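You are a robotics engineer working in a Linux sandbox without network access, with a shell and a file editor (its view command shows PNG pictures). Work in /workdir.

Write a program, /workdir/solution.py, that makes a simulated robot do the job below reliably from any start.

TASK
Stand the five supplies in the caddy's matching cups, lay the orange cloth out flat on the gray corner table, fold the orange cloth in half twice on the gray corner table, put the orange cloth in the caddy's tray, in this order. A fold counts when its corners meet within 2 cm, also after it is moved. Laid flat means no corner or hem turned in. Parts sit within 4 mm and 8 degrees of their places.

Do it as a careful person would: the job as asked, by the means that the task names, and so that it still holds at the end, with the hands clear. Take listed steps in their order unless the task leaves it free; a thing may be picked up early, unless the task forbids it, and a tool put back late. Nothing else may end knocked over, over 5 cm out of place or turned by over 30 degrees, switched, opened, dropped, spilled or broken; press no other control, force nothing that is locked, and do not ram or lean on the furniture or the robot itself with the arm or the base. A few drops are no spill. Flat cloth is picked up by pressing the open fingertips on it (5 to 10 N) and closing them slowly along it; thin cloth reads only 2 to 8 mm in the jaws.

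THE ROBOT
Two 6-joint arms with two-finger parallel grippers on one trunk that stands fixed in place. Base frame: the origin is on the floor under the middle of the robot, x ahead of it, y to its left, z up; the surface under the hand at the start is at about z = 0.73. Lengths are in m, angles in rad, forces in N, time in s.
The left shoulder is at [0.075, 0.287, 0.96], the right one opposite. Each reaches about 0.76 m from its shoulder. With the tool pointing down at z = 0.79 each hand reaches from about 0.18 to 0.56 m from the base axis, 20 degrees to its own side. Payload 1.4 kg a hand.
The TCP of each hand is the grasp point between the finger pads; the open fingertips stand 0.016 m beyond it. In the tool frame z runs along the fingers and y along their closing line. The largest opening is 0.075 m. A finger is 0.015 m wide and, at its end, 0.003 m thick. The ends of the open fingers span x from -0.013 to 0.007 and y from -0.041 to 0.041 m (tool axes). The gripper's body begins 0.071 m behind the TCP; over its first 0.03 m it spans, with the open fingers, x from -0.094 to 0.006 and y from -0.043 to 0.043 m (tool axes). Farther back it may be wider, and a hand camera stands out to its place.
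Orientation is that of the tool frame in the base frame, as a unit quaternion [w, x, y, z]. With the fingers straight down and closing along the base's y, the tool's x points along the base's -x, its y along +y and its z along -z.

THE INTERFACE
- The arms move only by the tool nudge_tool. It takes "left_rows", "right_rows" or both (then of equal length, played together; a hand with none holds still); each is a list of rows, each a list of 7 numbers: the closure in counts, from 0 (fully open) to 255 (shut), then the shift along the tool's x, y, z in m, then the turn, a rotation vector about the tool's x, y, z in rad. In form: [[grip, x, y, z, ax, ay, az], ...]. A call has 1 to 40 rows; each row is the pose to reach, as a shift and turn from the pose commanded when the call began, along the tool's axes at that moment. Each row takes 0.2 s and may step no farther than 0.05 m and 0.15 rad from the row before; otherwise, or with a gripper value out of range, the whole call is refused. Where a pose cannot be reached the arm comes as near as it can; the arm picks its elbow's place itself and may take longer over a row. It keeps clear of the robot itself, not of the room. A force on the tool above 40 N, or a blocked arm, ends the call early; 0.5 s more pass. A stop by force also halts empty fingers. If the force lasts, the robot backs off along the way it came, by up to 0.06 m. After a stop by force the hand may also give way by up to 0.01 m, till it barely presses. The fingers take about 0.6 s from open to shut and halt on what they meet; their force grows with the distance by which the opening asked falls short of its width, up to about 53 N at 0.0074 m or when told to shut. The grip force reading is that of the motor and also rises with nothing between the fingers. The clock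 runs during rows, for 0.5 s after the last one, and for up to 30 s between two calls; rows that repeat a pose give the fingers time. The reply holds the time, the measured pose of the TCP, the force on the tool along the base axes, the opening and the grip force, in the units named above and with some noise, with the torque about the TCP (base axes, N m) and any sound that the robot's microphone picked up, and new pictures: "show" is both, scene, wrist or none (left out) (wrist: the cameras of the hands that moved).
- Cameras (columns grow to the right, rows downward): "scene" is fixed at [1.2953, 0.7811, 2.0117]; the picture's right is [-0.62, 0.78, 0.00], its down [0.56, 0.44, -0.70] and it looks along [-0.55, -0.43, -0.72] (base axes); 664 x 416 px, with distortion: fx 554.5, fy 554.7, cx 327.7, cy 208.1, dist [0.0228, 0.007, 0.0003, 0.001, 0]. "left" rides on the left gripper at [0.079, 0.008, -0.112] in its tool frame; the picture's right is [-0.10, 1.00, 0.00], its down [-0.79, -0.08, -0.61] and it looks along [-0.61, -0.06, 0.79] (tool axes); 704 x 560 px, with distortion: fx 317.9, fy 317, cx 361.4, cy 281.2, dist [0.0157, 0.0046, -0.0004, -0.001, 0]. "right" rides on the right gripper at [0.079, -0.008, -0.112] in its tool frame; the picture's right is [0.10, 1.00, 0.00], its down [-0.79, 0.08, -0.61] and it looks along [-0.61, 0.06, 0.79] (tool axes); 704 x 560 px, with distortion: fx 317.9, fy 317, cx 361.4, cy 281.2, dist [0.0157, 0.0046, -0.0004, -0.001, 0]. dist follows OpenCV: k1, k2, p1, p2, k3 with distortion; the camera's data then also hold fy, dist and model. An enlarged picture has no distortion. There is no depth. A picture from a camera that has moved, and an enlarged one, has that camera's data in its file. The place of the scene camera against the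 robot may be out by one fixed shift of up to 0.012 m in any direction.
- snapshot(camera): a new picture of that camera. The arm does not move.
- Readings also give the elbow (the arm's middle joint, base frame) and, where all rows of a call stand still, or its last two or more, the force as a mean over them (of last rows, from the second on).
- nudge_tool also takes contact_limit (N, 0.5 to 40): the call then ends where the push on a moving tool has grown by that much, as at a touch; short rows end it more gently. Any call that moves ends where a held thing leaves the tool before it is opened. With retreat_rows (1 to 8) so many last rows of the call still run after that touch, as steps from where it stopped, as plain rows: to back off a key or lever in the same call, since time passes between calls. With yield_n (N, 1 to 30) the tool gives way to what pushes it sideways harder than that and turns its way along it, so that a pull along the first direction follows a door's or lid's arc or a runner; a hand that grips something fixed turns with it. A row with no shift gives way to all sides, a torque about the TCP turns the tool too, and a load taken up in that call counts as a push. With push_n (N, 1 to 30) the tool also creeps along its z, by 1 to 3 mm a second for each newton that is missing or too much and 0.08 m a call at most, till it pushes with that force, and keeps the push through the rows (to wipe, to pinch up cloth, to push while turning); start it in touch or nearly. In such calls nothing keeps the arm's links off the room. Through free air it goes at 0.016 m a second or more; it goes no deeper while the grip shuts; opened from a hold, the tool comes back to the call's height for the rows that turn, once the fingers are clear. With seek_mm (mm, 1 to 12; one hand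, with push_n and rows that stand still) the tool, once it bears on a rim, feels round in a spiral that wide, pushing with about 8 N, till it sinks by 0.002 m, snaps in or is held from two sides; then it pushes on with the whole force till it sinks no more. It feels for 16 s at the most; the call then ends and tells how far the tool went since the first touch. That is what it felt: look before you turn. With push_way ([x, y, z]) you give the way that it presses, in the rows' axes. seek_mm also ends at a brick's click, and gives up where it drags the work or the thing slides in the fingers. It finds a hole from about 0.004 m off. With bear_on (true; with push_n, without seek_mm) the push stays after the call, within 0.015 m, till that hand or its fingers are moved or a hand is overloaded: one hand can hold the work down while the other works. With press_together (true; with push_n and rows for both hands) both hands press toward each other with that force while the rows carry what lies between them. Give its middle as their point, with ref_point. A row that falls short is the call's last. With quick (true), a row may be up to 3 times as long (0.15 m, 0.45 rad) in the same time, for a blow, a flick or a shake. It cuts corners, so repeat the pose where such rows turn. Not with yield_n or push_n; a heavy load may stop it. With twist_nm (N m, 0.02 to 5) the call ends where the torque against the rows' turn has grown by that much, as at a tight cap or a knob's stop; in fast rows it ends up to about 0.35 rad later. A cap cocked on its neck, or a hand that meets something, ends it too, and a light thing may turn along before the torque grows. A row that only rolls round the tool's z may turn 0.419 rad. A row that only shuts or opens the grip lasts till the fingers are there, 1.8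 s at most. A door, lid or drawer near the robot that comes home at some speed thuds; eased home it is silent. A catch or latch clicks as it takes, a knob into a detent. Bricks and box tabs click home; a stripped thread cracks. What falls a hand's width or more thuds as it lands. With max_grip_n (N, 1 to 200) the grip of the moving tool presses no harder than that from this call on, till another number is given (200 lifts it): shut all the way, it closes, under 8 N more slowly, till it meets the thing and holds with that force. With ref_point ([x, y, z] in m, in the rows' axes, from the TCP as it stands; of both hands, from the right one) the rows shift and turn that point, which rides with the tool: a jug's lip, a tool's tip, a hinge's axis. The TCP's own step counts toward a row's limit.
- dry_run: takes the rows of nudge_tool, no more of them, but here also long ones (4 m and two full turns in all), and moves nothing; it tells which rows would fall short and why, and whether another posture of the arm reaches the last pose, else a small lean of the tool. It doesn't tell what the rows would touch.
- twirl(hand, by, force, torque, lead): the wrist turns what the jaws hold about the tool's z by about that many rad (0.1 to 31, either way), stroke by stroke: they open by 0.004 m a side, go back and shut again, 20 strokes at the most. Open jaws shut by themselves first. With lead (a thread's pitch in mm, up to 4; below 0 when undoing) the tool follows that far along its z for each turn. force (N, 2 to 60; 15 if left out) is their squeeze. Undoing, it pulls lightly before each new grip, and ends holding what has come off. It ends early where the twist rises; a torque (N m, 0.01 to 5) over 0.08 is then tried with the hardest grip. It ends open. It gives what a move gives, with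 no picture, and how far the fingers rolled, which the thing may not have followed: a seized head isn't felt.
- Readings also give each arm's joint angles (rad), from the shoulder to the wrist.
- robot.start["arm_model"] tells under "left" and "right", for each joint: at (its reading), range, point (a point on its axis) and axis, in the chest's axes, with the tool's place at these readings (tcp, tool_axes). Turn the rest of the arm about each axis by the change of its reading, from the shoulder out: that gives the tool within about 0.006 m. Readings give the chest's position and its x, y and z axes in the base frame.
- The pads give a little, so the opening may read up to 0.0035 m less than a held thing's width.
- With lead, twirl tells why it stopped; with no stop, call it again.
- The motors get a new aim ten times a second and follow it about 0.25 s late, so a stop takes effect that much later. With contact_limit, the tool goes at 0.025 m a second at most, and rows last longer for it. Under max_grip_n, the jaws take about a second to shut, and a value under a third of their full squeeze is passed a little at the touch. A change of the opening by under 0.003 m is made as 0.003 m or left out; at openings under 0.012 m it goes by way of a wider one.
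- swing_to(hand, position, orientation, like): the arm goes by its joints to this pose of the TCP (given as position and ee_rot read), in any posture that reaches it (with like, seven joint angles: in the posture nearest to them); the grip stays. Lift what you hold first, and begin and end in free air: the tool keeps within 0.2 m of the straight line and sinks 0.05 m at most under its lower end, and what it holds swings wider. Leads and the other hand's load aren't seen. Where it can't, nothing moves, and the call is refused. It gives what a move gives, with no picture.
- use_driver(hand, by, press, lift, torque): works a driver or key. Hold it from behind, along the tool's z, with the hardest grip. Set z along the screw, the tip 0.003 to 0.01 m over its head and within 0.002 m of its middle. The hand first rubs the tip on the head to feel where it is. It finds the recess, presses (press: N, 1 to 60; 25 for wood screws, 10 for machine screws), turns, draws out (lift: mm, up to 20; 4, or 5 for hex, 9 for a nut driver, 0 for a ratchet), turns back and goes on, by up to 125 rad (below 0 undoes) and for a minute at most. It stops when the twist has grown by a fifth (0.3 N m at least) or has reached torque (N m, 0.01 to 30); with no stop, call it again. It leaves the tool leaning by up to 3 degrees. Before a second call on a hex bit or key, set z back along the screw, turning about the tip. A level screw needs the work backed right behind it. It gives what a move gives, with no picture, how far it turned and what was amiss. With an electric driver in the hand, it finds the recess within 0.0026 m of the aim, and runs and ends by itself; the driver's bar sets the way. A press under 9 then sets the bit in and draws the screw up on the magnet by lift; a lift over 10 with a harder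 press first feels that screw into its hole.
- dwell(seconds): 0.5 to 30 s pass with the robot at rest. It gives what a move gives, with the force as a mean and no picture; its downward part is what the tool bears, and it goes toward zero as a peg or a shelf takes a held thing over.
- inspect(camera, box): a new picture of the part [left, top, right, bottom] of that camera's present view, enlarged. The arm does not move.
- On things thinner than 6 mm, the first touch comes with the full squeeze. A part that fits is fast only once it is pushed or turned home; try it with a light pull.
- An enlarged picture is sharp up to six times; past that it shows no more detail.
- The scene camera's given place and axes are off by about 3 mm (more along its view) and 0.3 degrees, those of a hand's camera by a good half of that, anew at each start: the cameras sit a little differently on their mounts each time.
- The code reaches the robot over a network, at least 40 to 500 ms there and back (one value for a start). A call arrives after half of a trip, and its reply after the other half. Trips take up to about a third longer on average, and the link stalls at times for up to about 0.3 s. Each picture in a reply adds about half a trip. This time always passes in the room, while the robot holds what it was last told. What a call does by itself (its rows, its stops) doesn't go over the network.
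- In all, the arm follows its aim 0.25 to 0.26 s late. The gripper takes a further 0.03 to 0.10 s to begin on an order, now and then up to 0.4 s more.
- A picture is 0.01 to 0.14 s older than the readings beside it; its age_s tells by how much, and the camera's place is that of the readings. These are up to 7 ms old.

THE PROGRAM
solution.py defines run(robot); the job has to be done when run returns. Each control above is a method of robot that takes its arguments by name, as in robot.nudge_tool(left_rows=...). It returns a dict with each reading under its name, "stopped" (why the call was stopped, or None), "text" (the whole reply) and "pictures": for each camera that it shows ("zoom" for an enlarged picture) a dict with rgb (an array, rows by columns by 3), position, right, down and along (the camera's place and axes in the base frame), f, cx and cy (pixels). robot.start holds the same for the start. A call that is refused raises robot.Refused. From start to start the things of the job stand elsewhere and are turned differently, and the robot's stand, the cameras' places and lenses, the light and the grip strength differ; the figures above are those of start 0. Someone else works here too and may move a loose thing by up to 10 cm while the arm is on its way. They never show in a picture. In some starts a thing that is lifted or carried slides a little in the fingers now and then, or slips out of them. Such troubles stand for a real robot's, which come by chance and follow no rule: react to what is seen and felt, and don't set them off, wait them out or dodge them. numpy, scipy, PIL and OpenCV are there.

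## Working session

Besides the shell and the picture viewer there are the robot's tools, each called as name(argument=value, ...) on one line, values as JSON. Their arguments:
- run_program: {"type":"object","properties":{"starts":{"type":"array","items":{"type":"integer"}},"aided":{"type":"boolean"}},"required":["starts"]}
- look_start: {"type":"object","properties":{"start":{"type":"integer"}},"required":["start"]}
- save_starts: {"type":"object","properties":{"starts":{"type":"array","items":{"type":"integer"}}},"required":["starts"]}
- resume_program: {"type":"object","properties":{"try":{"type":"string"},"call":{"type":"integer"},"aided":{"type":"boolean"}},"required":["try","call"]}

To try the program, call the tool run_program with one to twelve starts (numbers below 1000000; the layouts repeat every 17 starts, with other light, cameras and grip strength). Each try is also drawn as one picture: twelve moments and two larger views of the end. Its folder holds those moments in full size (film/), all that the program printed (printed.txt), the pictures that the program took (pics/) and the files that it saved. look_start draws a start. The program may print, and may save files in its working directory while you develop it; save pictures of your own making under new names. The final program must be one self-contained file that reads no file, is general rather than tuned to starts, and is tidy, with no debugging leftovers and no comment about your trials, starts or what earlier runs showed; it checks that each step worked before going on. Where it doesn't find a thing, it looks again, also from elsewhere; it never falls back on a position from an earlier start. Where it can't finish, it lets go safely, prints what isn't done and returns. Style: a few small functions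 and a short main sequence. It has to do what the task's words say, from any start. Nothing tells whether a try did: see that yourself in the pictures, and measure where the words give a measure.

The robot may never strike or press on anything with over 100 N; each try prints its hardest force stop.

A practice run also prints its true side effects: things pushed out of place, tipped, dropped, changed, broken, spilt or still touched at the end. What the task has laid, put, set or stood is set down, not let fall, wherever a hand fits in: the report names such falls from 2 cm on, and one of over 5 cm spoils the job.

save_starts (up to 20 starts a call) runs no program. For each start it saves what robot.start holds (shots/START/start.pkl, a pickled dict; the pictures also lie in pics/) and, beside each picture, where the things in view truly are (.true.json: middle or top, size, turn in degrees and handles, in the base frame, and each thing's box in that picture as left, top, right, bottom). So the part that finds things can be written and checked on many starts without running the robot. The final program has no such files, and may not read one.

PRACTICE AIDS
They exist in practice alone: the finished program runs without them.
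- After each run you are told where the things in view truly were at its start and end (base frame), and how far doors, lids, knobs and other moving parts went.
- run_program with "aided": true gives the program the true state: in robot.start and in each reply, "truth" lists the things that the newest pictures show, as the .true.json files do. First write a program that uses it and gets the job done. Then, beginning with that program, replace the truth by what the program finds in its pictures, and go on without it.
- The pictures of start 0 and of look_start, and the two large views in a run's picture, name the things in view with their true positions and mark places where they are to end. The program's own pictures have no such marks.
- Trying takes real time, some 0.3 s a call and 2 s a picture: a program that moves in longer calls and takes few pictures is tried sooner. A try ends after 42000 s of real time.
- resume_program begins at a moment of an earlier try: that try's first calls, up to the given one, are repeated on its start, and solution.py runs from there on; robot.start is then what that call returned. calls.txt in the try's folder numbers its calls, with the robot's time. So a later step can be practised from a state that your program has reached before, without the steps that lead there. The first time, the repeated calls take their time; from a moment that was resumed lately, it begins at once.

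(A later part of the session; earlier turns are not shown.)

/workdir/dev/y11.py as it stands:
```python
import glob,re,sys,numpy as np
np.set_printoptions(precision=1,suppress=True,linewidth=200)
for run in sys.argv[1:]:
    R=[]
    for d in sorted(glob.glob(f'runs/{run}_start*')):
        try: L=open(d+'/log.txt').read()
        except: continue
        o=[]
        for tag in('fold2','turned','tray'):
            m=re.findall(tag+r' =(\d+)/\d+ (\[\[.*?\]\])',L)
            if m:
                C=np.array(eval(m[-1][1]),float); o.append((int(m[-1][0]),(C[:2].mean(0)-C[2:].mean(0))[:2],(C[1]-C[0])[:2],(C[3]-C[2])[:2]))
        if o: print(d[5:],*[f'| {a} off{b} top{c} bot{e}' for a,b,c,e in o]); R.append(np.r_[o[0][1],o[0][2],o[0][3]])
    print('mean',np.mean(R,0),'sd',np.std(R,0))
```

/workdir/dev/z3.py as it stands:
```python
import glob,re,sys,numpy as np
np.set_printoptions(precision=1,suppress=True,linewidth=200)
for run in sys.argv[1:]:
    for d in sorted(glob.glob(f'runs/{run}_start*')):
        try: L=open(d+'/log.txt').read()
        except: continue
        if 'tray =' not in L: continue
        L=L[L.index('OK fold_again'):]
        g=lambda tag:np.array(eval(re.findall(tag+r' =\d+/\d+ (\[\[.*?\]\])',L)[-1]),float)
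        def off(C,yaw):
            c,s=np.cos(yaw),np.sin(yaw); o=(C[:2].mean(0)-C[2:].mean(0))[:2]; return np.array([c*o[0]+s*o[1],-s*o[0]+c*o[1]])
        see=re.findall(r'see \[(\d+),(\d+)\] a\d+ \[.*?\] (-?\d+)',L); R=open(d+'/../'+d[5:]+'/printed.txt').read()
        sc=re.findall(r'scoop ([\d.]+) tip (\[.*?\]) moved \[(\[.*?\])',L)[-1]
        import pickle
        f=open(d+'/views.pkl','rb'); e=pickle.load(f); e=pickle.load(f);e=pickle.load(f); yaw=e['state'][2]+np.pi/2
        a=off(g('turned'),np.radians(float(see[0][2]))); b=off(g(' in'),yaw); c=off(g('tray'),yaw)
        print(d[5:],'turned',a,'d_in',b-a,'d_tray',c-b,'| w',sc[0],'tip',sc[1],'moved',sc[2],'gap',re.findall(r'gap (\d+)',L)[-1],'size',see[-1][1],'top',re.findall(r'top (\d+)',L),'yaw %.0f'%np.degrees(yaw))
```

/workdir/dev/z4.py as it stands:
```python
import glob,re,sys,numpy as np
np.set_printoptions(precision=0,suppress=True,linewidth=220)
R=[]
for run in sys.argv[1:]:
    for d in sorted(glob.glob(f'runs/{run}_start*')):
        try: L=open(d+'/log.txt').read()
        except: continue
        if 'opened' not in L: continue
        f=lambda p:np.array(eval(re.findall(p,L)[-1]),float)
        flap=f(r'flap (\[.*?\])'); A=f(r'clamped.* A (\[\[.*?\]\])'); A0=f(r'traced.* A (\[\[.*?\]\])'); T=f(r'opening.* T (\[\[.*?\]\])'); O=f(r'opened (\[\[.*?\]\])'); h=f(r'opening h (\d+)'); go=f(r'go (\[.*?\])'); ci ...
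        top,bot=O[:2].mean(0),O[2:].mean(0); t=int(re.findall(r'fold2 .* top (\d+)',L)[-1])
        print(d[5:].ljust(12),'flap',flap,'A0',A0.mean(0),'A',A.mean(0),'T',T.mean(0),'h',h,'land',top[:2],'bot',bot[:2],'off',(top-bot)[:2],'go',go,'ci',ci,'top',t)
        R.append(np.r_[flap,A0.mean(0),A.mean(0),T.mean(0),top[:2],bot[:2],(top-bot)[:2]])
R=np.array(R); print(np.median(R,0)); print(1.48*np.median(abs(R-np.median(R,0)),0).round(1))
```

run_program(starts=[620,621,622,623,624,625,626,627,628,629,630,631], aided=true)

```text
start 620: the program ran to its end; ended at 384 s after 259 calls; force stops 0; side effects: none; picture: runs/042_start620/film.png
truly, at the start (base frame, m): green caddy middle [0.349, -0.195, 0.742], turned -96.0 degrees; alcohol bottle middle [0.386, -0.565, 0.783], turned 32.0 degrees; glue stick middle [0.22, -0.447, 0.778], turned -90.0 degrees; grease jar middle [0.182, -0.56, 0.758], turned 28.0 degrees; needle tube middle [0.295, -0.487, 0.773], turned -90.0 degrees; oil bottle middle [0.295, -0.611, 0.74], turned 4.0 degrees; orange cloth middle [0.526, 0.305, 0.73], its own corners [[0.389, 0.48, 0.731], [0.354, 0.179, 0.731], [0.655, 0.138, 0.731], [0.662, 0.41, 0.674]], 100% lying open; gray corner table top [0.42, -0.191, 0.73], turned -90.0 degrees; caddy's tray top [0.315, -0.191, 0.734], turned -96.0 degrees; supplies board middle [0.295, -0.487, 0.736], turned -90.0 degrees; teal t-shirt middle [0.493, -0.696, 0.772], its own corners (two of the hem, then the upper outer ends) [[0.398, -0.706, 0.732], [0.515, -0.683, 0.731], [0.399, -0.77, 0.74], [0.417, -0.633, 0.733]], the middle of its top edge [0.577, -0.749, 0.74], 11% lying open
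truly, at the end (base frame, m): green caddy middle [0.349, -0.195, 0.742], turned -96.0 degrees; alcohol bottle middle [0.386, -0.565, 0.783], turned 32.0 degrees; glue stick middle [0.22, -0.447, 0.778], turned -90.0 degrees; grease jar middle [0.182, -0.56, 0.758], turned 28.0 degrees; needle tube middle [0.295, -0.487, 0.773], turned -90.0 degrees; oil bottle middle [0.295, -0.611, 0.74], turned 4.0 degrees; orange cloth middle [0.313, -0.195, 0.739], its own corners [[0.248, -0.116, 0.738], [0.252, -0.114, 0.735], [0.252, -0.11, 0.737], [0.261, -0.114, 0.738]], 28% lying open; gray corner table top [0.42, -0.191, 0.73], turned -90.0 degrees; caddy's tray top [0.315, -0.191, 0.734], turned -96.0 degrees; supplies board middle [0.295, -0.487, 0.736], turned -90.0 degrees; teal t-shirt middle [0.493, -0.696, 0.772], its own corners (two of the hem, then the upper outer ends) [[0.398, -0.706, 0.732], [0.515, -0.683, 0.731], [0.399, -0.77, 0.74], [0.417, -0.633, 0.733]], the middle of its top edge [0.577, -0.749, 0.74], 11% lying open
Done.

start 621: the program ran to its end; ended at 434 s after 260 calls; force stops 0; side effects: none; picture: runs/042_start621/film.png
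truly, at the start (base frame, m): green caddy middle [0.37, -0.129, 0.742], turned -68.0 degrees; alcohol bottle middle [0.528, -0.44, 0.748], turned -96.0 degrees; glue stick middle [0.201, -0.548, 0.772], turned -51.0 degrees; grease jar middle [0.289, -0.539, 0.756], turned -14.0 degrees; needle tube middle [0.337, -0.444, 0.773], turned -87.0 degrees; oil bottle middle [0.419, -0.56, 0.765], turned -41.0 degrees; orange cloth middle [0.549, 0.335, 0.73], its own corners [[0.386, 0.485, 0.731], [0.4, 0.183, 0.731], [0.704, 0.192, 0.731], [0.672, 0.476, 0.689]], 100% lying open; gray corner table top [0.456, -0.156, 0.73], turned -90.0 degrees; caddy's tray top [0.337, -0.143, 0.734], turned -68.0 degrees; supplies board middle [0.337, -0.444, 0.736], turned -87.0 degrees; teal t-shirt middle [0.529, -0.661, 0.772], its own corners (two of the hem, then the upper outer ends) [[0.434, -0.671, 0.732], [0.55, -0.648, 0.731], [0.434, -0.735, 0.74], [0.452, -0.597, 0.733]], the middle of its top edge [0.613, -0.713, 0.74], 11% lying open
truly, at the end (base frame, m): green caddy middle [0.37, -0.129, 0.742], turned -68.0 degrees; alcohol bottle middle [0.528, -0.44, 0.748], turned -96.0 degrees; glue stick middle [0.201, -0.548, 0.772], turned -51.0 degrees; grease jar middle [0.289, -0.539, 0.756], turned -14.0 degrees; needle tube middle [0.337, -0.444, 0.773], turned -87.0 degrees; oil bottle middle [0.419, -0.56, 0.765], turned -41.0 degrees; orange cloth middle [0.337, -0.143, 0.738], its own corners [[0.233, -0.11, 0.737], [0.249, -0.102, 0.735], [0.248, -0.1, 0.736], [0.244, -0.102, 0.738]], 28% lying open; gray corner table top [0.456, -0.156, 0.73], turned -90.0 degrees; caddy's tray top [0.337, -0.143, 0.734], turned -68.0 degrees; supplies board middle [0.337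, -0.444, 0.736], turned -87.0 degrees; teal t-shirt middle [0.529, -0.661, 0.772], its own corners (two of the hem, then the upper outer ends) [[0.434, -0.671, 0.732], [0.55, -0.648, 0.731], [0.434, -0.735, 0.74], [0.452, -0.597, 0.733]], the middle of its top edge [0.613, -0.713, 0.74], 11% lying open
Done.

start 622: the program ran to its end; ended at 427 s after 254 calls; force stops 0; side effects: none; picture: runs/042_start622/film.png
truly, at the start (base frame, m): green caddy middle [0.381, -0.235, 0.742], turned -94.0 degrees; alcohol bottle middle [0.399, -0.608, 0.748], turned 179.0 degrees; glue stick middle [0.19, -0.554, 0.772], turned 122.0 degrees; grease jar middle [0.282, -0.534, 0.758], turned 28.0 degrees; needle tube middle [0.325, -0.455, 0.773], turned -90.0 degrees; oil bottle middle [0.452, -0.471, 0.765], turned 20.0 degrees; orange cloth middle [0.47, 0.351, 0.731], its own corners [[0.298, 0.491, 0.731], [0.33, 0.19, 0.731], [0.633, 0.217, 0.731], [0.6, 0.517, 0.733]], 100% lying open; gray corner table top [0.456, -0.156, 0.73], turned -90.0 degrees; caddy's tray top [0.346, -0.233, 0.734], turned -94.0 degrees; supplies board middle [0.325, -0.455, 0.736], turned -90.0 degrees; teal t-shirt middle [0.529, -0.661, 0.772], its own corners (two of the hem, then the upper outer ends) [[0.434, -0.671, 0.732], [0.55, -0.648, 0.731], [0.434, -0.735, 0.74], [0.452, -0.597, 0.733]], the middle of its top edge [0.613, -0.713, 0.74], 11% lying open
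truly, at the end (base frame, m): green caddy middle [0.381, -0.235, 0.742], turned -94.0 degrees; alcohol bottle middle [0.399, -0.608, 0.748], turned 179.0 degrees; glue stick middle [0.19, -0.554, 0.772], turned 122.0 degrees; grease jar middle [0.282, -0.534, 0.758], turned 28.0 degrees; needle tube middle [0.325, -0.455, 0.773], turned -90.0 degrees; oil bottle middle [0.452, -0.471, 0.765], turned 20.0 degrees; orange cloth middle [0.348, -0.24, 0.74], its own corners [[0.276, -0.163, 0.736], [0.285, -0.161, 0.735], [0.283, -0.169, 0.736], [0.286, -0.163, 0.737]], 26% lying open; gray corner table top [0.456, -0.156, 0.73], turned -90.0 degrees; caddy's tray top [0.346, -0.233, 0.734], turned -94.0 degrees; supplies board middle [0.325, -0.455, 0.736], turned -90.0 degrees; teal t-shirt middle [0.529, -0.661, 0.772], its own corners (two of the hem, then the upper outer ends) [[0.434, -0.671, 0.732], [0.55, -0.648, 0.731], [0.434, -0.735, 0.74], [0.452, -0.597, 0.733]], the middle of its top edge [0.613, -0.713, 0.74], 11% lying open
Done.

start 623: the program ran to its end; ended at 404 s after 263 calls; force stops 0; side effects: none; picture: runs/042_start623/film.png
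truly, at the start (base frame, m): green caddy middle [0.324, -0.187, 0.742], turned -94.0 degrees; alcohol bottle middle [0.369, -0.512, 0.783], turned -86.0 degrees; glue stick middle [0.241, -0.617, 0.743], turned 4.0 degrees; grease jar middle [0.341, -0.571, 0.756], turned -36.0 degrees; needle tube middle [0.292, -0.477, 0.773], turned -86.0 degrees; oil bottle middle [0.428, -0.473, 0.765], turned 171.0 degrees; orange cloth middle [0.436, 0.296, 0.731], its own corners [[0.289, 0.461, 0.731], [0.272, 0.16, 0.731], [0.575, 0.137, 0.731], [0.591, 0.439, 0.733]], 100% lying open; gray corner table top [0.42, -0.191, 0.73], turned -90.0 degrees; caddy's tray top [0.289, -0.185, 0.734], turned -94.0 degrees; supplies board middle [0.292, -0.477, 0.736], turned -86.0 degrees; teal t-shirt middle [0.493, -0.696, 0.772], its own corners (two of the hem, then the upper outer ends) [[0.398, -0.706, 0.732], [0.515, -0.683, 0.731], [0.399, -0.77, 0.74], [0.417, -0.633, 0.733]], the middle of its top edge [0.577, -0.749, 0.74], 11% lying open
truly, at the end (base frame, m): green caddy middle [0.324, -0.187, 0.742], turned -94.0 degrees; alcohol bottle middle [0.369, -0.512, 0.783], turned -86.0 degrees; glue stick middle [0.241, -0.617, 0.743], turned 4.0 degrees; grease jar middle [0.341, -0.571, 0.756], turned -36.0 degrees; needle tube middle [0.292, -0.477, 0.773], turned -86.0 degrees; oil bottle middle [0.428, -0.473, 0.765], turned 171.0 degrees; orange cloth middle [0.286, -0.177, 0.739], its own corners [[0.205, -0.106, 0.737], [0.221, -0.109, 0.735], [0.218, -0.105, 0.736], [0.216, -0.102, 0.738]], 27% lying open; gray corner table top [0.42, -0.191, 0.73], turned -90.0 degrees; caddy's tray top [0.289, -0.185, 0.734], turned -94.0 degrees; supplies board middle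 [0.292, -0.477, 0.736], turned -86.0 degrees; teal t-shirt middle [0.493, -0.696, 0.772], its own corners (two of the hem, then the upper outer ends) [[0.398, -0.706, 0.732], [0.515, -0.683, 0.731], [0.399, -0.77, 0.74], [0.417, -0.633, 0.733]], the middle of its top edge [0.577, -0.749, 0.74], 11% lying open
Done.

start 624: the program ran to its end; ended at 417 s after 256 calls; force stops 0; side effects: none; picture: runs/042_start624/film.png
truly, at the start (base frame, m): green caddy middle [0.464, -0.186, 0.742], turned -77.0 degrees; alcohol bottle middle [0.369, -0.441, 0.783], turned -170.0 degrees; glue stick middle [0.429, -0.555, 0.778], turned 1.0 degrees; grease jar middle [0.289, -0.508, 0.758], turned 99.0 degrees; needle tube middle [0.414, -0.47, 0.773], turned -107.0 degrees; oil bottle middle [0.358, -0.53, 0.771], turned 106.0 degrees; orange cloth middle [0.534, 0.31, 0.731], its own corners [[0.38, 0.469, 0.731], [0.376, 0.167, 0.731], [0.679, 0.157, 0.731], [0.683, 0.459, 0.733]], 100% lying open; gray corner table top [0.526, -0.156, 0.73], turned -90.0 degrees; caddy's tray top [0.43, -0.194, 0.734], turned -77.0 degrees; supplies board middle [0.414, -0.47, 0.736], turned -107.0 degrees
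truly, at the end (base frame, m): green caddy middle [0.464, -0.186, 0.742], turned -77.0 degrees; alcohol bottle middle [0.369, -0.441, 0.783], turned -170.0 degrees; glue stick middle [0.429, -0.555, 0.778], turned 1.0 degrees; grease jar middle [0.289, -0.508, 0.758], turned 99.0 degrees; needle tube middle [0.414, -0.47, 0.773], turned -107.0 degrees; oil bottle middle [0.358, -0.53, 0.771], turned 106.0 degrees; orange cloth middle [0.425, -0.198, 0.74], its own corners [[0.328, -0.161, 0.736], [0.345, -0.144, 0.735], [0.342, -0.143, 0.737], [0.339, -0.145, 0.737]], 27% lying open; gray corner table top [0.526, -0.156, 0.73], turned -90.0 degrees; caddy's tray top [0.43, -0.194, 0.734], turned -77.0 degrees; supplies board middle [0.414, -0.47, 0.736], turned -107.0 degrees
Done.

start 625: the program ran to its end; ended at 381 s after 253 calls; force stops 0; side effects: none; picture: runs/042_start625/film.png
truly, at the start (base frame, m): green caddy middle [0.367, -0.285, 0.742], turned -89.0 degrees; alcohol bottle middle [0.394, -0.625, 0.777], turned 161.0 degrees; glue stick middle [0.289, -0.628, 0.772], turned 164.0 degrees; grease jar middle [0.463, -0.501, 0.758], turned -62.0 degrees; needle tube middle [0.348, -0.511, 0.773], turned -95.0 degrees; oil bottle middle [0.492, -0.6, 0.74], turned 85.0 degrees; orange cloth middle [0.539, 0.247, 0.731], its own corners [[0.405, 0.424, 0.731], [0.364, 0.125, 0.731], [0.664, 0.077, 0.731], [0.705, 0.376, 0.723]], 100% lying open; gray corner table top [0.456, -0.226, 0.73], turned -90.0 degrees; caddy's tray top [0.332, -0.285, 0.734], turned -89.0 degrees; supplies board middle [0.348, -0.511, 0.736], turned -95.0 degrees; teal t-shirt middle [0.529, -0.731, 0.772], its own corners (two of the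 hem, then the upper outer ends) [[0.434, -0.741, 0.732], [0.55, -0.719, 0.731], [0.434, -0.806, 0.74], [0.452, -0.668, 0.733]], the middle of its top edge [0.613, -0.784, 0.74], 11% lying open
truly, at the end (base frame, m): green caddy middle [0.367, -0.285, 0.742], turned -89.0 degrees; alcohol bottle middle [0.394, -0.625, 0.777], turned 161.0 degrees; glue stick middle [0.289, -0.628, 0.772], turned 164.0 degrees; grease jar middle [0.463, -0.501, 0.758], turned -62.0 degrees; needle tube middle [0.348, -0.511, 0.773], turned -95.0 degrees; oil bottle middle [0.492, -0.6, 0.74], turned 85.0 degrees; orange cloth middle [0.328, -0.289, 0.739], its own corners [[0.251, -0.216, 0.738], [0.264, -0.215, 0.735], [0.261, -0.213, 0.737], [0.263, -0.213, 0.738]], 27% lying open; gray corner table top [0.456, -0.226, 0.73], turned -90.0 degrees; caddy's tray top [0.332, -0.285, 0.734], turned -89.0 degrees; supplies board middle [0.348, -0.511, 0.736], turned -95.0 degrees
Done.

start 626: the program ran to its end; ended at 442 s after 267 calls; force stops 0; side effects: none; picture: runs/042_start626/film.png
truly, at the start (base frame, m): green caddy middle [0.348, -0.216, 0.742], turned -102.0 degrees; alcohol bottle middle [0.397, -0.555, 0.783], turned 135.0 degrees; glue stick middle [0.427, -0.509, 0.772], turned 154.0 degrees; grease jar middle [0.197, -0.587, 0.756], turned -108.0 degrees; needle tube middle [0.29, -0.491, 0.773], turned -90.0 degrees; oil bottle middle [0.288, -0.569, 0.771], turned -17.0 degrees; orange cloth middle [0.537, 0.281, 0.73], its own corners [[0.375, 0.432, 0.731], [0.387, 0.13, 0.731], [0.69, 0.136, 0.731], [0.66, 0.419, 0.685]], 100% lying open; gray corner table top [0.42, -0.191, 0.73], turned -90.0 degrees; caddy's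 tray top [0.313, -0.209, 0.734], turned -102.0 degrees; supplies board middle [0.29, -0.491, 0.736], turned -90.0 degrees; teal t-shirt middle [0.493, -0.696, 0.772], its own corners (two of the hem, then the upper outer ends) [[0.398, -0.706, 0.732], [0.515, -0.683, 0.731], [0.399, -0.77, 0.74], [0.417, -0.633, 0.733]], the middle of its top edge [0.577, -0.749, 0.74], 11% lying open
truly, at the end (base frame, m): green caddy middle [0.348, -0.216, 0.742], turned -102.0 degrees; alcohol bottle middle [0.397, -0.555, 0.783], turned 135.0 degrees; glue stick middle [0.427, -0.509, 0.772], turned 154.0 degrees; grease jar middle [0.197, -0.587, 0.756], turned -108.0 degrees; needle tube middle [0.29, -0.491, 0.773], turned -90.0 degrees; oil bottle middle [0.288, -0.569, 0.771], turned -17.0 degrees; orange cloth middle [0.309, -0.207, 0.739], its own corners [[0.235, -0.127, 0.737], [0.253, -0.131, 0.735], [0.251, -0.127, 0.736], [0.244, -0.126, 0.738]], 27% lying open; gray corner table top [0.42, -0.191, 0.73], turned -90.0 degrees; caddy's tray top [0.313, -0.209, 0.734], turned -102.0 degrees; supplies board middle [0.29, -0.491, 0.736], turned -90.0 degrees; teal t-shirt middle [0.493, -0.696, 0.772], its own corners (two of the hem, then the upper outer ends) [[0.398, -0.706, 0.732], [0.515, -0.683, 0.731], [0.399, -0.77, 0.74], [0.417, -0.633, 0.733]], the middle of its top edge [0.577, -0.749, 0.74], 11% lying open
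Done.

start 627: the program ran to its end; ended at 590 s after 343 calls; force stops 0; side effects: none; picture: runs/042_start627/film.png
truly, at the start (base frame, m): green caddy middle [0.416, -0.181, 0.742], turned -91.0 degrees; alcohol bottle middle [0.561, -0.471, 0.748], turned -87.0 degrees; glue stick middle [0.414, -0.514, 0.772], turned -124.0 degrees; grease jar middle [0.304, -0.504, 0.756], turned 171.0 degrees; needle tube middle [0.376, -0.409, 0.773], turned -89.0 degrees; oil bottle middle [0.489, -0.403, 0.771], turned -82.0 degrees; orange cloth middle [0.515, 0.392, 0.731], its own corners [[0.349, 0.539, 0.731], [0.368, 0.237, 0.731], [0.671, 0.25, 0.731], [0.652, 0.551, 0.733]], 100% lying open; gray corner table top [0.491, -0.12, 0.73], turned -90.0 degrees; caddy's tray top [0.381, -0.181, 0.734], turned -91.0 degrees; supplies board middle [0.376, -0.409, 0.736], turned -89.0 degrees
truly, at the end (base frame, m): green caddy middle [0.416, -0.181, 0.742], turned -91.0 degrees; alcohol bottle middle [0.561, -0.471, 0.748], turned -87.0 degrees; glue stick middle [0.414, -0.514, 0.772], turned -124.0 degrees; grease jar middle [0.304, -0.504, 0.756], turned 171.0 degrees; needle tube middle [0.376, -0.409, 0.773], turned -89.0 degrees; oil bottle middle [0.489, -0.403, 0.771], turned -82.0 degrees; orange cloth middle [0.388, -0.187, 0.739], its own corners [[0.309, -0.119, 0.737], [0.309, -0.125, 0.735], [0.307, -0.122, 0.737], [0.323, -0.115, 0.737]], 28% lying open; gray corner table top [0.491, -0.12, 0.73], turned -90.0 degrees; caddy's tray top [0.381, -0.181, 0.734], turned -91.0 degrees; supplies board middle [0.376, -0.409, 0.736], turned -89.0 degrees; teal t-shirt middle [0.564, -0.625, 0.772], its own corners (two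 of the hem, then the upper outer ends) [[0.469, -0.635, 0.732], [0.586, -0.613, 0.731], [0.47, -0.699, 0.74], [0.488, -0.562, 0.733]], the middle of its top edge [0.648, -0.678, 0.74], 11% lying open
Done.

start 628: the program ran to its end; ended at 513 s after 256 calls; force stops 0; side effects: none; picture: runs/042_start628/film.png
truly, at the start (base frame, m): green caddy middle [0.476, -0.137, 0.742], turned -84.0 degrees; alcohol bottle middle [0.445, -0.456, 0.783], turned 175.0 degrees; glue stick middle [0.274, -0.489, 0.772], turned -22.0 degrees; grease jar middle [0.353, -0.423, 0.758], turned -90.0 degrees; needle tube middle [0.428, -0.384, 0.773], turned -90.0 degrees; oil bottle middle [0.53, -0.358, 0.771], turned -135.0 degrees; orange cloth middle [0.539, 0.402, 0.731], its own corners [[0.35, 0.516, 0.731], [0.422, 0.223, 0.731], [0.718, 0.291, 0.731], [0.645, 0.584, 0.733]], 100% lying open; gray corner table top [0.526, -0.085, 0.73], turned -90.0 degrees; caddy's tray top [0.441, -0.14, 0.734], turned -84.0 degrees; supplies board middle [0.428, -0.384, 0.736], turned -90.0 degrees; teal t-shirt middle [0.6, -0.59, 0.772], its own corners (two of the hem, then the upper outer ends) [[0.504, -0.6, 0.732], [0.621, -0.577, 0.731], [0.505, -0.664, 0.74], [0.523, -0.527, 0.733]], the middle of its top edge [0.683, -0.642, 0.74], 11% lying open
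truly, at the end (base frame, m): green caddy middle [0.476, -0.137, 0.742], turned -84.0 degrees; alcohol bottle middle [0.445, -0.456, 0.783], turned 175.0 degrees; glue stick middle [0.274, -0.489, 0.772], turned -22.0 degrees; grease jar middle [0.353, -0.423, 0.758], turned -90.0 degrees; needle tube middle [0.428, -0.384, 0.773], turned -90.0 degrees; oil bottle middle [0.53, -0.358, 0.771], turned -135.0 degrees; orange cloth middle [0.434, -0.137, 0.739], its own corners [[0.35, -0.079, 0.736], [0.363, -0.066, 0.735], [0.361, -0.062, 0.737], [0.364, -0.071, 0.738]], 28% lying open; gray corner table top [0.526, -0.085, 0.73], turned -90.0 degrees; caddy's tray top [0.441, -0.14, 0.734], turned -84.0 degrees; supplies board middle [0.428, -0.384, 0.736], turned -90.0 degrees; teal t-shirt middle [0.6, -0.59, 0.772], its own corners (two of the hem, then the upper outer ends) [[0.504, -0.6, 0.732], [0.621, -0.577, 0.731], [0.505, -0.664, 0.74], [0.523, -0.527, 0.733]], the middle of its top edge [0.683, -0.642, 0.74], 11% lying open
Done.

start 629: the program ran to its end; ended at 383 s after 256 calls; force stops 0; side effects: none; picture: runs/042_start629/film.png
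truly, at the start (base frame, m): green caddy middle [0.383, -0.144, 0.742], turned -97.0 degrees; alcohol bottle middle [0.412, -0.538, 0.748], turned -1.0 degrees; glue stick middle [0.354, -0.466, 0.778], turned -104.0 degrees; grease jar middle [0.279, -0.436, 0.758], turned -84.0 degrees; needle tube middle [0.349, -0.388, 0.773], turned -84.0 degrees; oil bottle middle [0.42, -0.341, 0.771], turned -84.0 degrees; orange cloth middle [0.554, 0.382, 0.731], its own corners [[0.41, 0.551, 0.731], [0.387, 0.249, 0.731], [0.689, 0.22, 0.731], [0.709, 0.519, 0.714]], 100% lying open; gray corner table top [0.456, -0.085, 0.73], turned -90.0 degrees; caddy's tray top [0.348, -0.14, 0.734], turned -97.0 degrees; supplies board middle [0.349, -0.388, 0.736], turned -84.0 degrees; teal t-shirt middle [0.529, -0.59, 0.772], its own corners (two of the hem, then the upper outer ends) [[0.434, -0.6, 0.732], [0.55, -0.577, 0.731], [0.434, -0.664, 0.74], [0.452, -0.527, 0.733]], the middle of its top edge [0.613, -0.642, 0.74], 11% lying open
truly, at the end (base frame, m): green caddy middle [0.383, -0.144, 0.742], turned -97.0 degrees; alcohol bottle middle [0.412, -0.538, 0.748], turned -1.0 degrees; glue stick middle [0.354, -0.466, 0.778], turned -104.0 degrees; grease jar middle [0.279, -0.436, 0.758], turned -84.0 degrees; needle tube middle [0.349, -0.388, 0.773], turned -84.0 degrees; oil bottle middle [0.42, -0.341, 0.771], turned -84.0 degrees; orange cloth middle [0.342, -0.136, 0.738], its own corners [[0.264, -0.059, 0.735], [0.29, -0.056, 0.735], [0.289, -0.055, 0.737], [0.278, -0.056, 0.736]], 29% lying open; gray corner table top [0.456, -0.085, 0.73], turned -90.0 degrees; caddy's tray top [0.348, -0.14, 0.734], turned -97.0 degrees; supplies board middle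 [0.349, -0.388, 0.736], turned -84.0 degrees; teal t-shirt middle [0.529, -0.59, 0.772], its own corners (two of the hem, then the upper outer ends) [[0.434, -0.6, 0.732], [0.55, -0.577, 0.731], [0.434, -0.664, 0.74], [0.452, -0.527, 0.733]], the middle of its top edge [0.613, -0.642, 0.74], 11% lying open
Done.

start 630: the program ran to its end; ended at 423 s after 256 calls; force stops 0; side effects: none; picture: runs/042_start630/film.png
truly, at the start (base frame, m): green caddy middle [0.437, -0.204, 0.742], turned -76.0 degrees; alcohol bottle middle [0.362, -0.483, 0.783], turned -87.0 degrees; glue stick middle [0.363, -0.407, 0.778], turned -93.0 degrees; grease jar middle [0.413, -0.549, 0.756], turned -146.0 degrees; needle tube middle [0.436, -0.451, 0.773], turned -93.0 degrees; oil bottle middle [0.513, -0.415, 0.771], turned -93.0 degrees; orange cloth middle [0.563, 0.342, 0.731], its own corners [[0.365, 0.441, 0.731], [0.461, 0.155, 0.731], [0.751, 0.246, 0.731], [0.655, 0.532, 0.733]], 100% lying open; gray corner table top [0.526, -0.156, 0.73], turned -90.0 degrees; caddy's tray top [0.403, -0.212, 0.734], turned -76.0 degrees; supplies board middle [0.436, -0.451, 0.736], turned -93.0 degrees
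truly, at the end (base frame, m): green caddy middle [0.437, -0.204, 0.742], turned -76.0 degrees; alcohol bottle middle [0.362, -0.483, 0.783], turned -87.0 degrees; glue stick middle [0.363, -0.407, 0.778], turned -93.0 degrees; grease jar middle [0.413, -0.549, 0.756], turned -146.0 degrees; needle tube middle [0.436, -0.451, 0.773], turned -93.0 degrees; oil bottle middle [0.513, -0.415, 0.771], turned -93.0 degrees; orange cloth middle [0.403, -0.215, 0.74], its own corners [[0.313, -0.163, 0.737], [0.319, -0.165, 0.735], [0.317, -0.162, 0.736], [0.32, -0.161, 0.738]], 26% lying open; gray corner table top [0.526, -0.156, 0.73], turned -90.0 degrees; caddy's tray top [0.403, -0.212, 0.734], turned -76.0 degrees; supplies board middle [0.436, -0.451, 0.736], turned -93.0 degrees
Done.

start 631: the program ran to its end; ended at 435 s after 261 calls; force stops 0; side effects: none; picture: runs/042_start631/film.png
truly, at the start (base frame, m): green caddy middle [0.367, -0.24, 0.742], turned -72.0 degrees; alcohol bottle middle [0.32, -0.617, 0.783], turned 25.0 degrees; glue stick middle [0.296, -0.568, 0.778], turned 34.0 degrees; grease jar middle [0.224, -0.615, 0.756], turned 144.0 degrees; needle tube middle [0.34, -0.543, 0.773], turned -102.0 degrees; oil bottle middle [0.422, -0.52, 0.771], turned -102.0 degrees; orange cloth middle [0.479, 0.28, 0.731], its own corners [[0.323, 0.438, 0.731], [0.322, 0.136, 0.731], [0.626, 0.129, 0.731], [0.626, 0.431, 0.733]], 100% lying open; gray corner table top [0.456, -0.226, 0.73], turned -90.0 degrees; caddy's tray top [0.333, -0.251, 0.734], turned -72.0 degrees; supplies board middle [0.34, -0.543, 0.736], turned -102.0 degrees
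truly, at the end (base frame, m): green caddy middle [0.367, -0.24, 0.742], turned -72.0 degrees; alcohol bottle middle [0.32, -0.617, 0.783], turned 25.0 degrees; glue stick middle [0.296, -0.568, 0.778], turned 34.0 degrees; grease jar middle [0.224, -0.615, 0.756], turned 144.0 degrees; needle tube middle [0.34, -0.543, 0.773], turned -102.0 degrees; oil bottle middle [0.422, -0.52, 0.771], turned -102.0 degrees; orange cloth middle [0.327, -0.244, 0.739], its own corners [[0.232, -0.196, 0.736], [0.242, -0.196, 0.735], [0.24, -0.192, 0.736], [0.243, -0.192, 0.738]], 27% lying open; gray corner table top [0.456, -0.226, 0.73], turned -90.0 degrees; caddy's tray top [0.333, -0.251, 0.734], turned -72.0 degrees; supplies board middle [0.34, -0.543, 0.736], turned -102.0 degrees
Done.
```

```bash
cd /workdir; python dev/y11.py 042; python dev/z4.py 042; python dev/z3.py 042; grep -l -E "FAILED|SET FREE|MOVE" runs/042_*/log.txt
```

```text
042_start620 | 12 off[ 4.5 -3.5] top[-4. 10.] bot[5. 1.] | 12 off[3.5 2.5] top[-13.   1.] bot[0. 4.] | 13 off[ 2.5 -3.5] top[-13.  -2.] bot[0. 5.]
042_start621 | 13 off[-0.5  7.5] top[-4. 13.] bot[3. 0.] | 15 off[-8.5  2.5] top[-13.   2.] bot[0. 3.] | 18 off[-10.  -5.] top[-11.  -9.] bot[-1.  1.]
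042_start622 | 15 off[12. -1.] top[-1.  9.] bot[5. 3.] | 14 off[ 2.5 10. ] top[-12.   1.] bot[-1.  5.] | 10 off[-3.  2.] top[-10.   0.] bot[-2. -8.]
042_start623 | 14 off[9. 4.] top[-3. 10.] bot[5. 2.] | 14 off[-2.   9.5] top[-12.   0.] bot[0. 5.] | 16 off[-9.  3.] top[-11.  -5.] bot[-3.  5.]
042_start624 | 10 off[6. 3.] top[-1.  7.] bot[5. 1.] | 11 off[-1.5  7. ] top[-9.  1.] bot[2. 5.] | 24 off[-10.   -9.5] top[-12. -16.] bot[-2.  1.]
042_start625 | 9 off[-1.5  1.5] top[-7.  7.] bot[2. 2.] | 13 off[-4.5 -0.5] top[-14.  -4.] bot[-1.  3.] | 13 off[-5.5 -0.5] top[-12.  -3.] bot[-3.  2.]
042_start626 | 14 off[1.5 8. ] top[-3.  8.] bot[4. 4.] | 16 off[-9.5  3.5] top[-11.  -1.] bot[-2.  4.] | 18 off[-12.5   2.5] top[-9. -1.] bot[-2.  4.]
042_start627 | 18 off[  6.  -11.5] top[-3. 11.] bot[3. 2.] | 18 off[10.5  1.5] top[-14.   0.] bot[-1.  3.] | 17 off[8.  6.5] top[-14.  -4.] bot[-2.  3.]
042_start628 | 10 off[4.5 1. ] top[-4. 11.] bot[3. 3.] | 13 off[0. 4.] top[-14.   1.] bot[-2.  3.] | 20 off[ -5. -11.] top[-14.  -8.] bot[-2.  4.]
042_start629 | 22 off[-10.    9.5] top[-10.  13.] bot[0. 2.] | 27 off[-18.5  -5. ] top[-16.  -3.] bot[-1.  1.] | 26 off[-18.5  -2. ] top[-14.  -3.] bot[-1.  1.]
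042_start630 | 11 off[8.  1.5] top[-1.  7.] bot[5. 2.] | 12 off[1.5 8. ] top[-9.  2.] bot[0. 6.] | 7 off[-1.5  1.5] top[-7. -2.] bot[-2.  3.]
042_start631 | 9 off[1.  0.5] top[-3.  9.] bot[5. 0.] | 14 off[-2.  -0.5] top[-14.   0.] bot[2. 5.] | 11 off[-3.5  0. ] top[-11.  -4.] bot[-2.  4.]
mean [ 3.4  1.7 -3.7  9.6  3.8  1.8] sd [5.6 5.4 2.5 2.1 1.5 1.1]
042_start620 flap [33. 25.] A0 [-16.  32.   6.] A [ 0. 33. 14.] T [19. 32. 13.] h 25.0 land [39. 32.] bot [34. 36.] off [ 4. -4.] go [-2.  1.] ci [-10,-2] top 29
042_start621 flap [32. 25.] A0 [-22.  34.   4.] A [-20.  30.   6.] T [10. 34. 16.] h 23.0 land [29. 40.] bot [30. 33.] off [-0.  7.] go [ 1. -1.] ci [-1,-1] top 28
042_start622 flap [32. 21.] A0 [-19.  24.  18.] A [-16.  18.  20.] T [10. 18. 26.] h 24.0 land [40. 22.] bot [28. 23.] off [12. -1.] go [ 1. -2.] ci [-1,4] top 30
042_start623 flap [30. 21.] A0 [-27.  28.   2.] A [-16.  36.   4.] T [11. 36. 17.] h 25.0 land [34. 37.] bot [24. 33.] off [9. 4.] go [0. 0.] ci [-1,-5] top 28
042_start624 flap [35. 21.] A0 [-20.  30.   9.] A [-8. 30. 14.] T [18. 28. 20.] h 25.0 land [42. 32.] bot [36. 28.] off [6. 3.] go [ 1. -1.] ci [-7,-1] top 30
042_start625 flap [33. 23.] A0 [-26.  23.  18.] A [-21.  20.  18.] T [ 8. 17. 22.] h 24.0 land [24. 30.] bot [26. 29.] off [-2.  2.] go [-1. -1.] ci [1,-1] top 27
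042_start626 flap [32. 22.] A0 [-22.  40.   4.] A [-4. 44. 14.] T [20. 42. 19.] h 24.0 land [36. 50.] bot [34. 42.] off [2. 8.] go [-1. -1.] ci [-8,-14] top 24
042_start627 flap [32. 21.] A0 [-14.  26.  21.] A [-8. 15. 20.] T [14. 16. 22.] h 24.0 land [40. 18.] bot [34. 30.] off [  6. -12.] go [0. 1.] ci [-8,-2] top 25
042_start628 flap [33. 20.] A0 [-21.  32.  10.] A [-10.  30.  13.] T [17. 28. 22.] h 25.0 land [38. 33.] bot [34. 32.] off [4. 1.] go [-1. -1.] ci [-7,-7] top 32
042_start629 flap [34. 20.] A0 [-22.  22.  22.] A [-15.  17.  20.] T [ 4. 17. 19.] h 23.0 land [18. 34.] bot [28. 25.] off [-10.   9.] go [ 1. -1.] ci [4,1] top 23
042_start630 flap [33. 20.] A0 [-22.  22.  18.] A [-20.  13.  20.] T [ 6. 14. 24.] h 24.0 land [32. 22.] bot [24. 21.] off [8. 2.] go [-1. -5.] ci [3,6] top 30
042_start631 flap [33. 21.] A0 [-19.  30.   6.] A [-6. 30. 12.] T [18. 30. 14.] h 25.0 land [36. 34.] bot [34. 33.] off [1. 0.] go [ 0. -1.] ci [-8,-5] top 32
[ 33.  21. -21.  29.   9. -12.  30.  14.  13.  28.  20.  36.  32.  32.  31.   4.   2.]
[ 1.  1.  3.  7.  9.  8. 12.  7.  7. 14.  4.  6.  5.  5.  3.  5.  4.]
042_start620 turned [2.8 3.3] d_in [ 0.5 -5.9] d_tray [-0.4 -0.5] | w 8.8 tip [-3,-13,12] moved [7,-35] gap 27 size 150 top ['29', '38', '30'] yaw -6
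042_start621 turned [-8.9  0.1] d_in [-2.  -1.5] d_tray [-0.3  0.7] | w 3.6 tip [-7,-18,20] moved [11,-31] gap 25 size 149 top ['28', '32', '27'] yaw 23
042_start622 turned [-0.2 10.3] d_in [-3. -8.] d_tray [ 0.  -0.5] | w 6.0 tip [-4,-10,15] moved [11,-35] gap 28 size 152 top ['30', '35', '33'] yaw -4
042_start623 turned [-4.5  8.6] d_in [-4.7 -6.3] d_tray [0. 0.] | w 2.7 tip [-1,-16,25] moved [7,-28] gap 18 size 145 top ['28', '32', '32'] yaw -5
042_start624 turned [-3.7  6.1] d_in [ -8.5 -14. ] d_tray [0.2 1. ] | w 2.9 tip [-3,-10,17] moved [5,-38] gap 23 size 146 top ['30', '43', '34'] yaw 13
042_start625 turned [-4.2 -1.6] d_in [-1.3  1.2] d_tray [0. 0.] | w 8.1 tip [-3,-14,24] moved [5,-34] gap 24 size 150 top ['27', '45', '32'] yaw 1
042_start626 turned [-10.    1.6] d_in [-2.6 -2.4] d_tray [-0.1  0.5] | w 3.0 tip [-4,-4,31] moved [13,-29] gap 20 size 148 top ['24', '35', '28'] yaw -13
042_start627 turned [10.   3.5] d_in [-2.  2.] d_tray [-0.  1.] | w 3.3 tip [1,-14,22] moved [15,-42] gap 35 size 151 top ['25', '39', '29'] yaw -0
042_start628 turned [-1.5  3.7] d_in [ -4.6 -14.1] d_tray [0. 0.] | w 8.5 tip [-4,-12,14] moved [8,-23] gap 16 size 147 top ['32', '42', '29'] yaw 6
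042_start629 turned [-17.1  -8.7] d_in [-1.5  4.4] d_tray [0.5 0.1] | w 2.9 tip [-3,-12,27] moved [8,-34] gap 22 size 151 top ['23', '32', '27'] yaw -7
042_start630 turned [-0.3  8.1] d_in [-0.3 -6.4] d_tray [-0.5  0.1] | w 2.9 tip [-2,-9,18] moved [6,-22] gap 22 size 147 top ['29', '37', '36'] yaw 14
042_start631 turned [-1.8 -0.9] d_in [-1.5  2. ] d_tray [0. 0.] | w 1.8 tip [-5,-15,22] moved [11,-24] gap 23 size 149 top ['32', '37', '32'] yaw 18
runs/042_start627/log.txt
```

```bash
cd /workdir; cat runs/042_start627/log.txt | cut -c1-220; grep -h -E "aim|opening|opened|fold2" runs/042_start629/log.txt runs/042_start624/log.txt | cut -c1-200
```

```text
62 see [319,310] a90 [508,389] 3 [0] 
85 see [312,309] a90 [404,217] -10 [0] 
85 OK lay_flat
108   pinched r [131,133] 0.2
123   pinched l [137,131] 0.6
123  took [2.2,2.2] [300,300]
133  laid [2.0,2.2] r4 r8 r8 r4
134  held [[-1,5],[4,5]]
153 see [158,310] a44 [451,229] -2 [1] [[-1,5],[4,5]]
153 OK fold_once
181 see [308,160] a46 [378,144] -3 [1] [[-4,-1],[-4,5]]
205 see [308,159] a45 [540,285] -8 [1] [[-4,0],[-4,5]]
232   gap 32
243 FAILED in shut the fingers missed the cloth
243 SET FREE [0.2,29.9]
261 see [309,158] a45 [547,263] 4 [1] [[-4,-1],[-5,3]]
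282 see [308,158] a45 [539,281] -1 [1] [[-3,-1],[-4,4]]
310   gap 31
322 FAILED in shut the fingers missed the cloth
322 SET FREE [0.2,29.9]
324 MOVE lr stopped in row 3 (right hand): the held thing left the tool; the commanded pose 
341 see [309,159] a45 [549,261] 10 [1] [[-3,-2],[-4,3]]
362 see [308,158] a45 [539,285] -1 [1] [[-3,-1],[-4,4]]
390   gap 28
403  scoop 2.0 tip [3,-17,11] moved [[4,-36],[-2,4],[-2,4],[4,-36]] 
431  traced tip [417,292,6] -2 A [[-12,21,27],[-16,32,15]]
438  clamped [2.0,2.4] yaw 8 flap [32,21] span [-10,-108,23] A [[-8,9,20],[-7,21,19]] 
444   aim far [468,325] go [143,-2] h 99 T [[12,24,24],[13,13,24]] ci [[-2,1],[-3,2],[-2,-1],[-3,1],[-8,-7],[-10,-6],[-8,-8],[-7,-6],[-7,0],None,[-7,-4],[-8,-3]] [1.8,2.4] 
448   aim far [469,326] go [55,1] h 52 T [[13,23,22],[14,11,22]] ci [[-8,-2]] [1.8,2.4] 
452   aim far [470,325] go [26,-1] h 27 T [[14,22,21],[15,10,21]] ci [[-7,-3]] [1.8,2.4] 
461   aim far [469,328] go [5,4] h 25 T [[14,21,21],[15,9,21]] ci [[-7,-1]] [21.8,2.4] r6
463   aim far [469,327] go [3,2] h 24 T [[14,21,22],[14,9,22]] ci [[-8,-2]] [21.8,2.4] 
466   aim far [469,327] go [0,1] h 24 T [[15,10,21],[14,21,22]] ci [[-8,-2]] [21.8,2.4] 
466   opening h 24 B [[33,29],[36,31]] T [[15,10,21],[14,21,22]]
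469   opened [[42,13,3],[39,24,4],[33,29,1],[36,31,3]]
475 MOVE lr fell short
475 fold2 =18/18 [[4,-11,3],[1,0,4],[-5,5,1],[-2,7,3]] top 25
480 see [153,173] a25 [406,236] 6 [2] =18/18
480 OK fold_again
503 see [165,151] a24 [370,293] -11 [2] =18/18
503 turned =18/18 [[12,1,3],[-2,1,4],[-5,-2,1],[-6,1,3]] top 25
535   gap 35
542   V1
551  scoop 3.3 tip [1,-14,22] moved [[15,-42],[16,-43],[16,-43],[15,-42]] 
569 in =17/17 [[11,5,7],[-3,1,8],[-3,-4,5],[-5,-1,7]] top 39
569    3.1 
577 tray =17/17 [[11,5,7],[-3,1,7],[-3,-5,5],[-5,-2,7]] top 29
577  K [-61,-68,7]
585 OK put_in_tray
255   aim far [462,322] go [130,-4] h 103 T [[3,12,20],[0,23,21]] ci [[-7,7],[-16,4],[-5,5],[-16,1],[5,0],[2,-3],[5,-1],[3,-1],[4,9],[6,11],[4,6],[0,1]] [2.5,2.5] 
259   aim far [463,327] go [46,7] h 51 T [[5,10,18],[2,21,20]] ci [[1,6]] [2.5,2.5] 
263   aim far [461,332] go [16,11] h 26 T [[5,9,18],[2,19,20]] ci [[2,7]] [2.5,2.5] 
272   aim far [461,331] go [35,-24] h 27 T [[6,10,18],[2,21,21]] ci [[3,2]] [22.0,2.5] 
274   aim far [461,330] go [8,-8] h 24 T [[6,11,17],[3,21,20]] ci [[3,2]] [22.0,2.5] 
276   aim far [462,329] go [1,-1] h 23 T [[6,12,17],[3,22,21]] ci [[4,1]] [22.0,2.5] 
276   opening h 23 B [[28,24],[28,26]] T [[6,12,17],[3,22,21]]
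279   opened [[23,28,3],[13,40,3],[28,24,1],[28,26,3]]
285 fold2 =22/21 [[0,-2,3],[-10,11,3],[5,-6,1],[5,-4,3]] top 23
277   aim far [471,316] go [141,-12] h 102 T [[17,29,17],[10,36,21]] ci [[-2,2],[-4,4],[-4,2],[-5,4],[-6,7],[-5,8],[-8,6],[-2,10],[-5,-2],[-6,-2],[-4,-5],[-6,-1]] [2.5,2.5] 
281   aim far [470,318] go [46,2] h 51 T [[20,26,16],[12,33,21]] ci [[-7,1]] [2.5,2.5] 
285   aim far [469,319] go [20,6] h 25 T [[20,24,16],[8,30,23]] ci [[-9,2]] [2.5,2.5] 
295   aim far [469,318] go [24,-14] h 26 T [[21,26,16],[11,30,25]] ci [[-8,1]] [22.3,2.5] 
297   aim far [470,317] go [7,-8] h 25 T [[22,26,16],[15,31,24]] ci [[-7,0]] [22.3,2.5] 
299   aim far [470,316] go [1,-1] h 25 T [[21,26,16],[14,31,24]] ci [[-7,-1]] [22.3,2.5] 
299   opening h 25 B [[33,28],[38,29]] T [[21,26,16],[14,31,24]]
302   opened [[42,28,3],[41,35,3],[33,28,1],[38,29,2]]
309 fold2 =10/10 [[4,-2,3],[3,5,3],[-5,-2,1],[0,-1,2]] top 30
```

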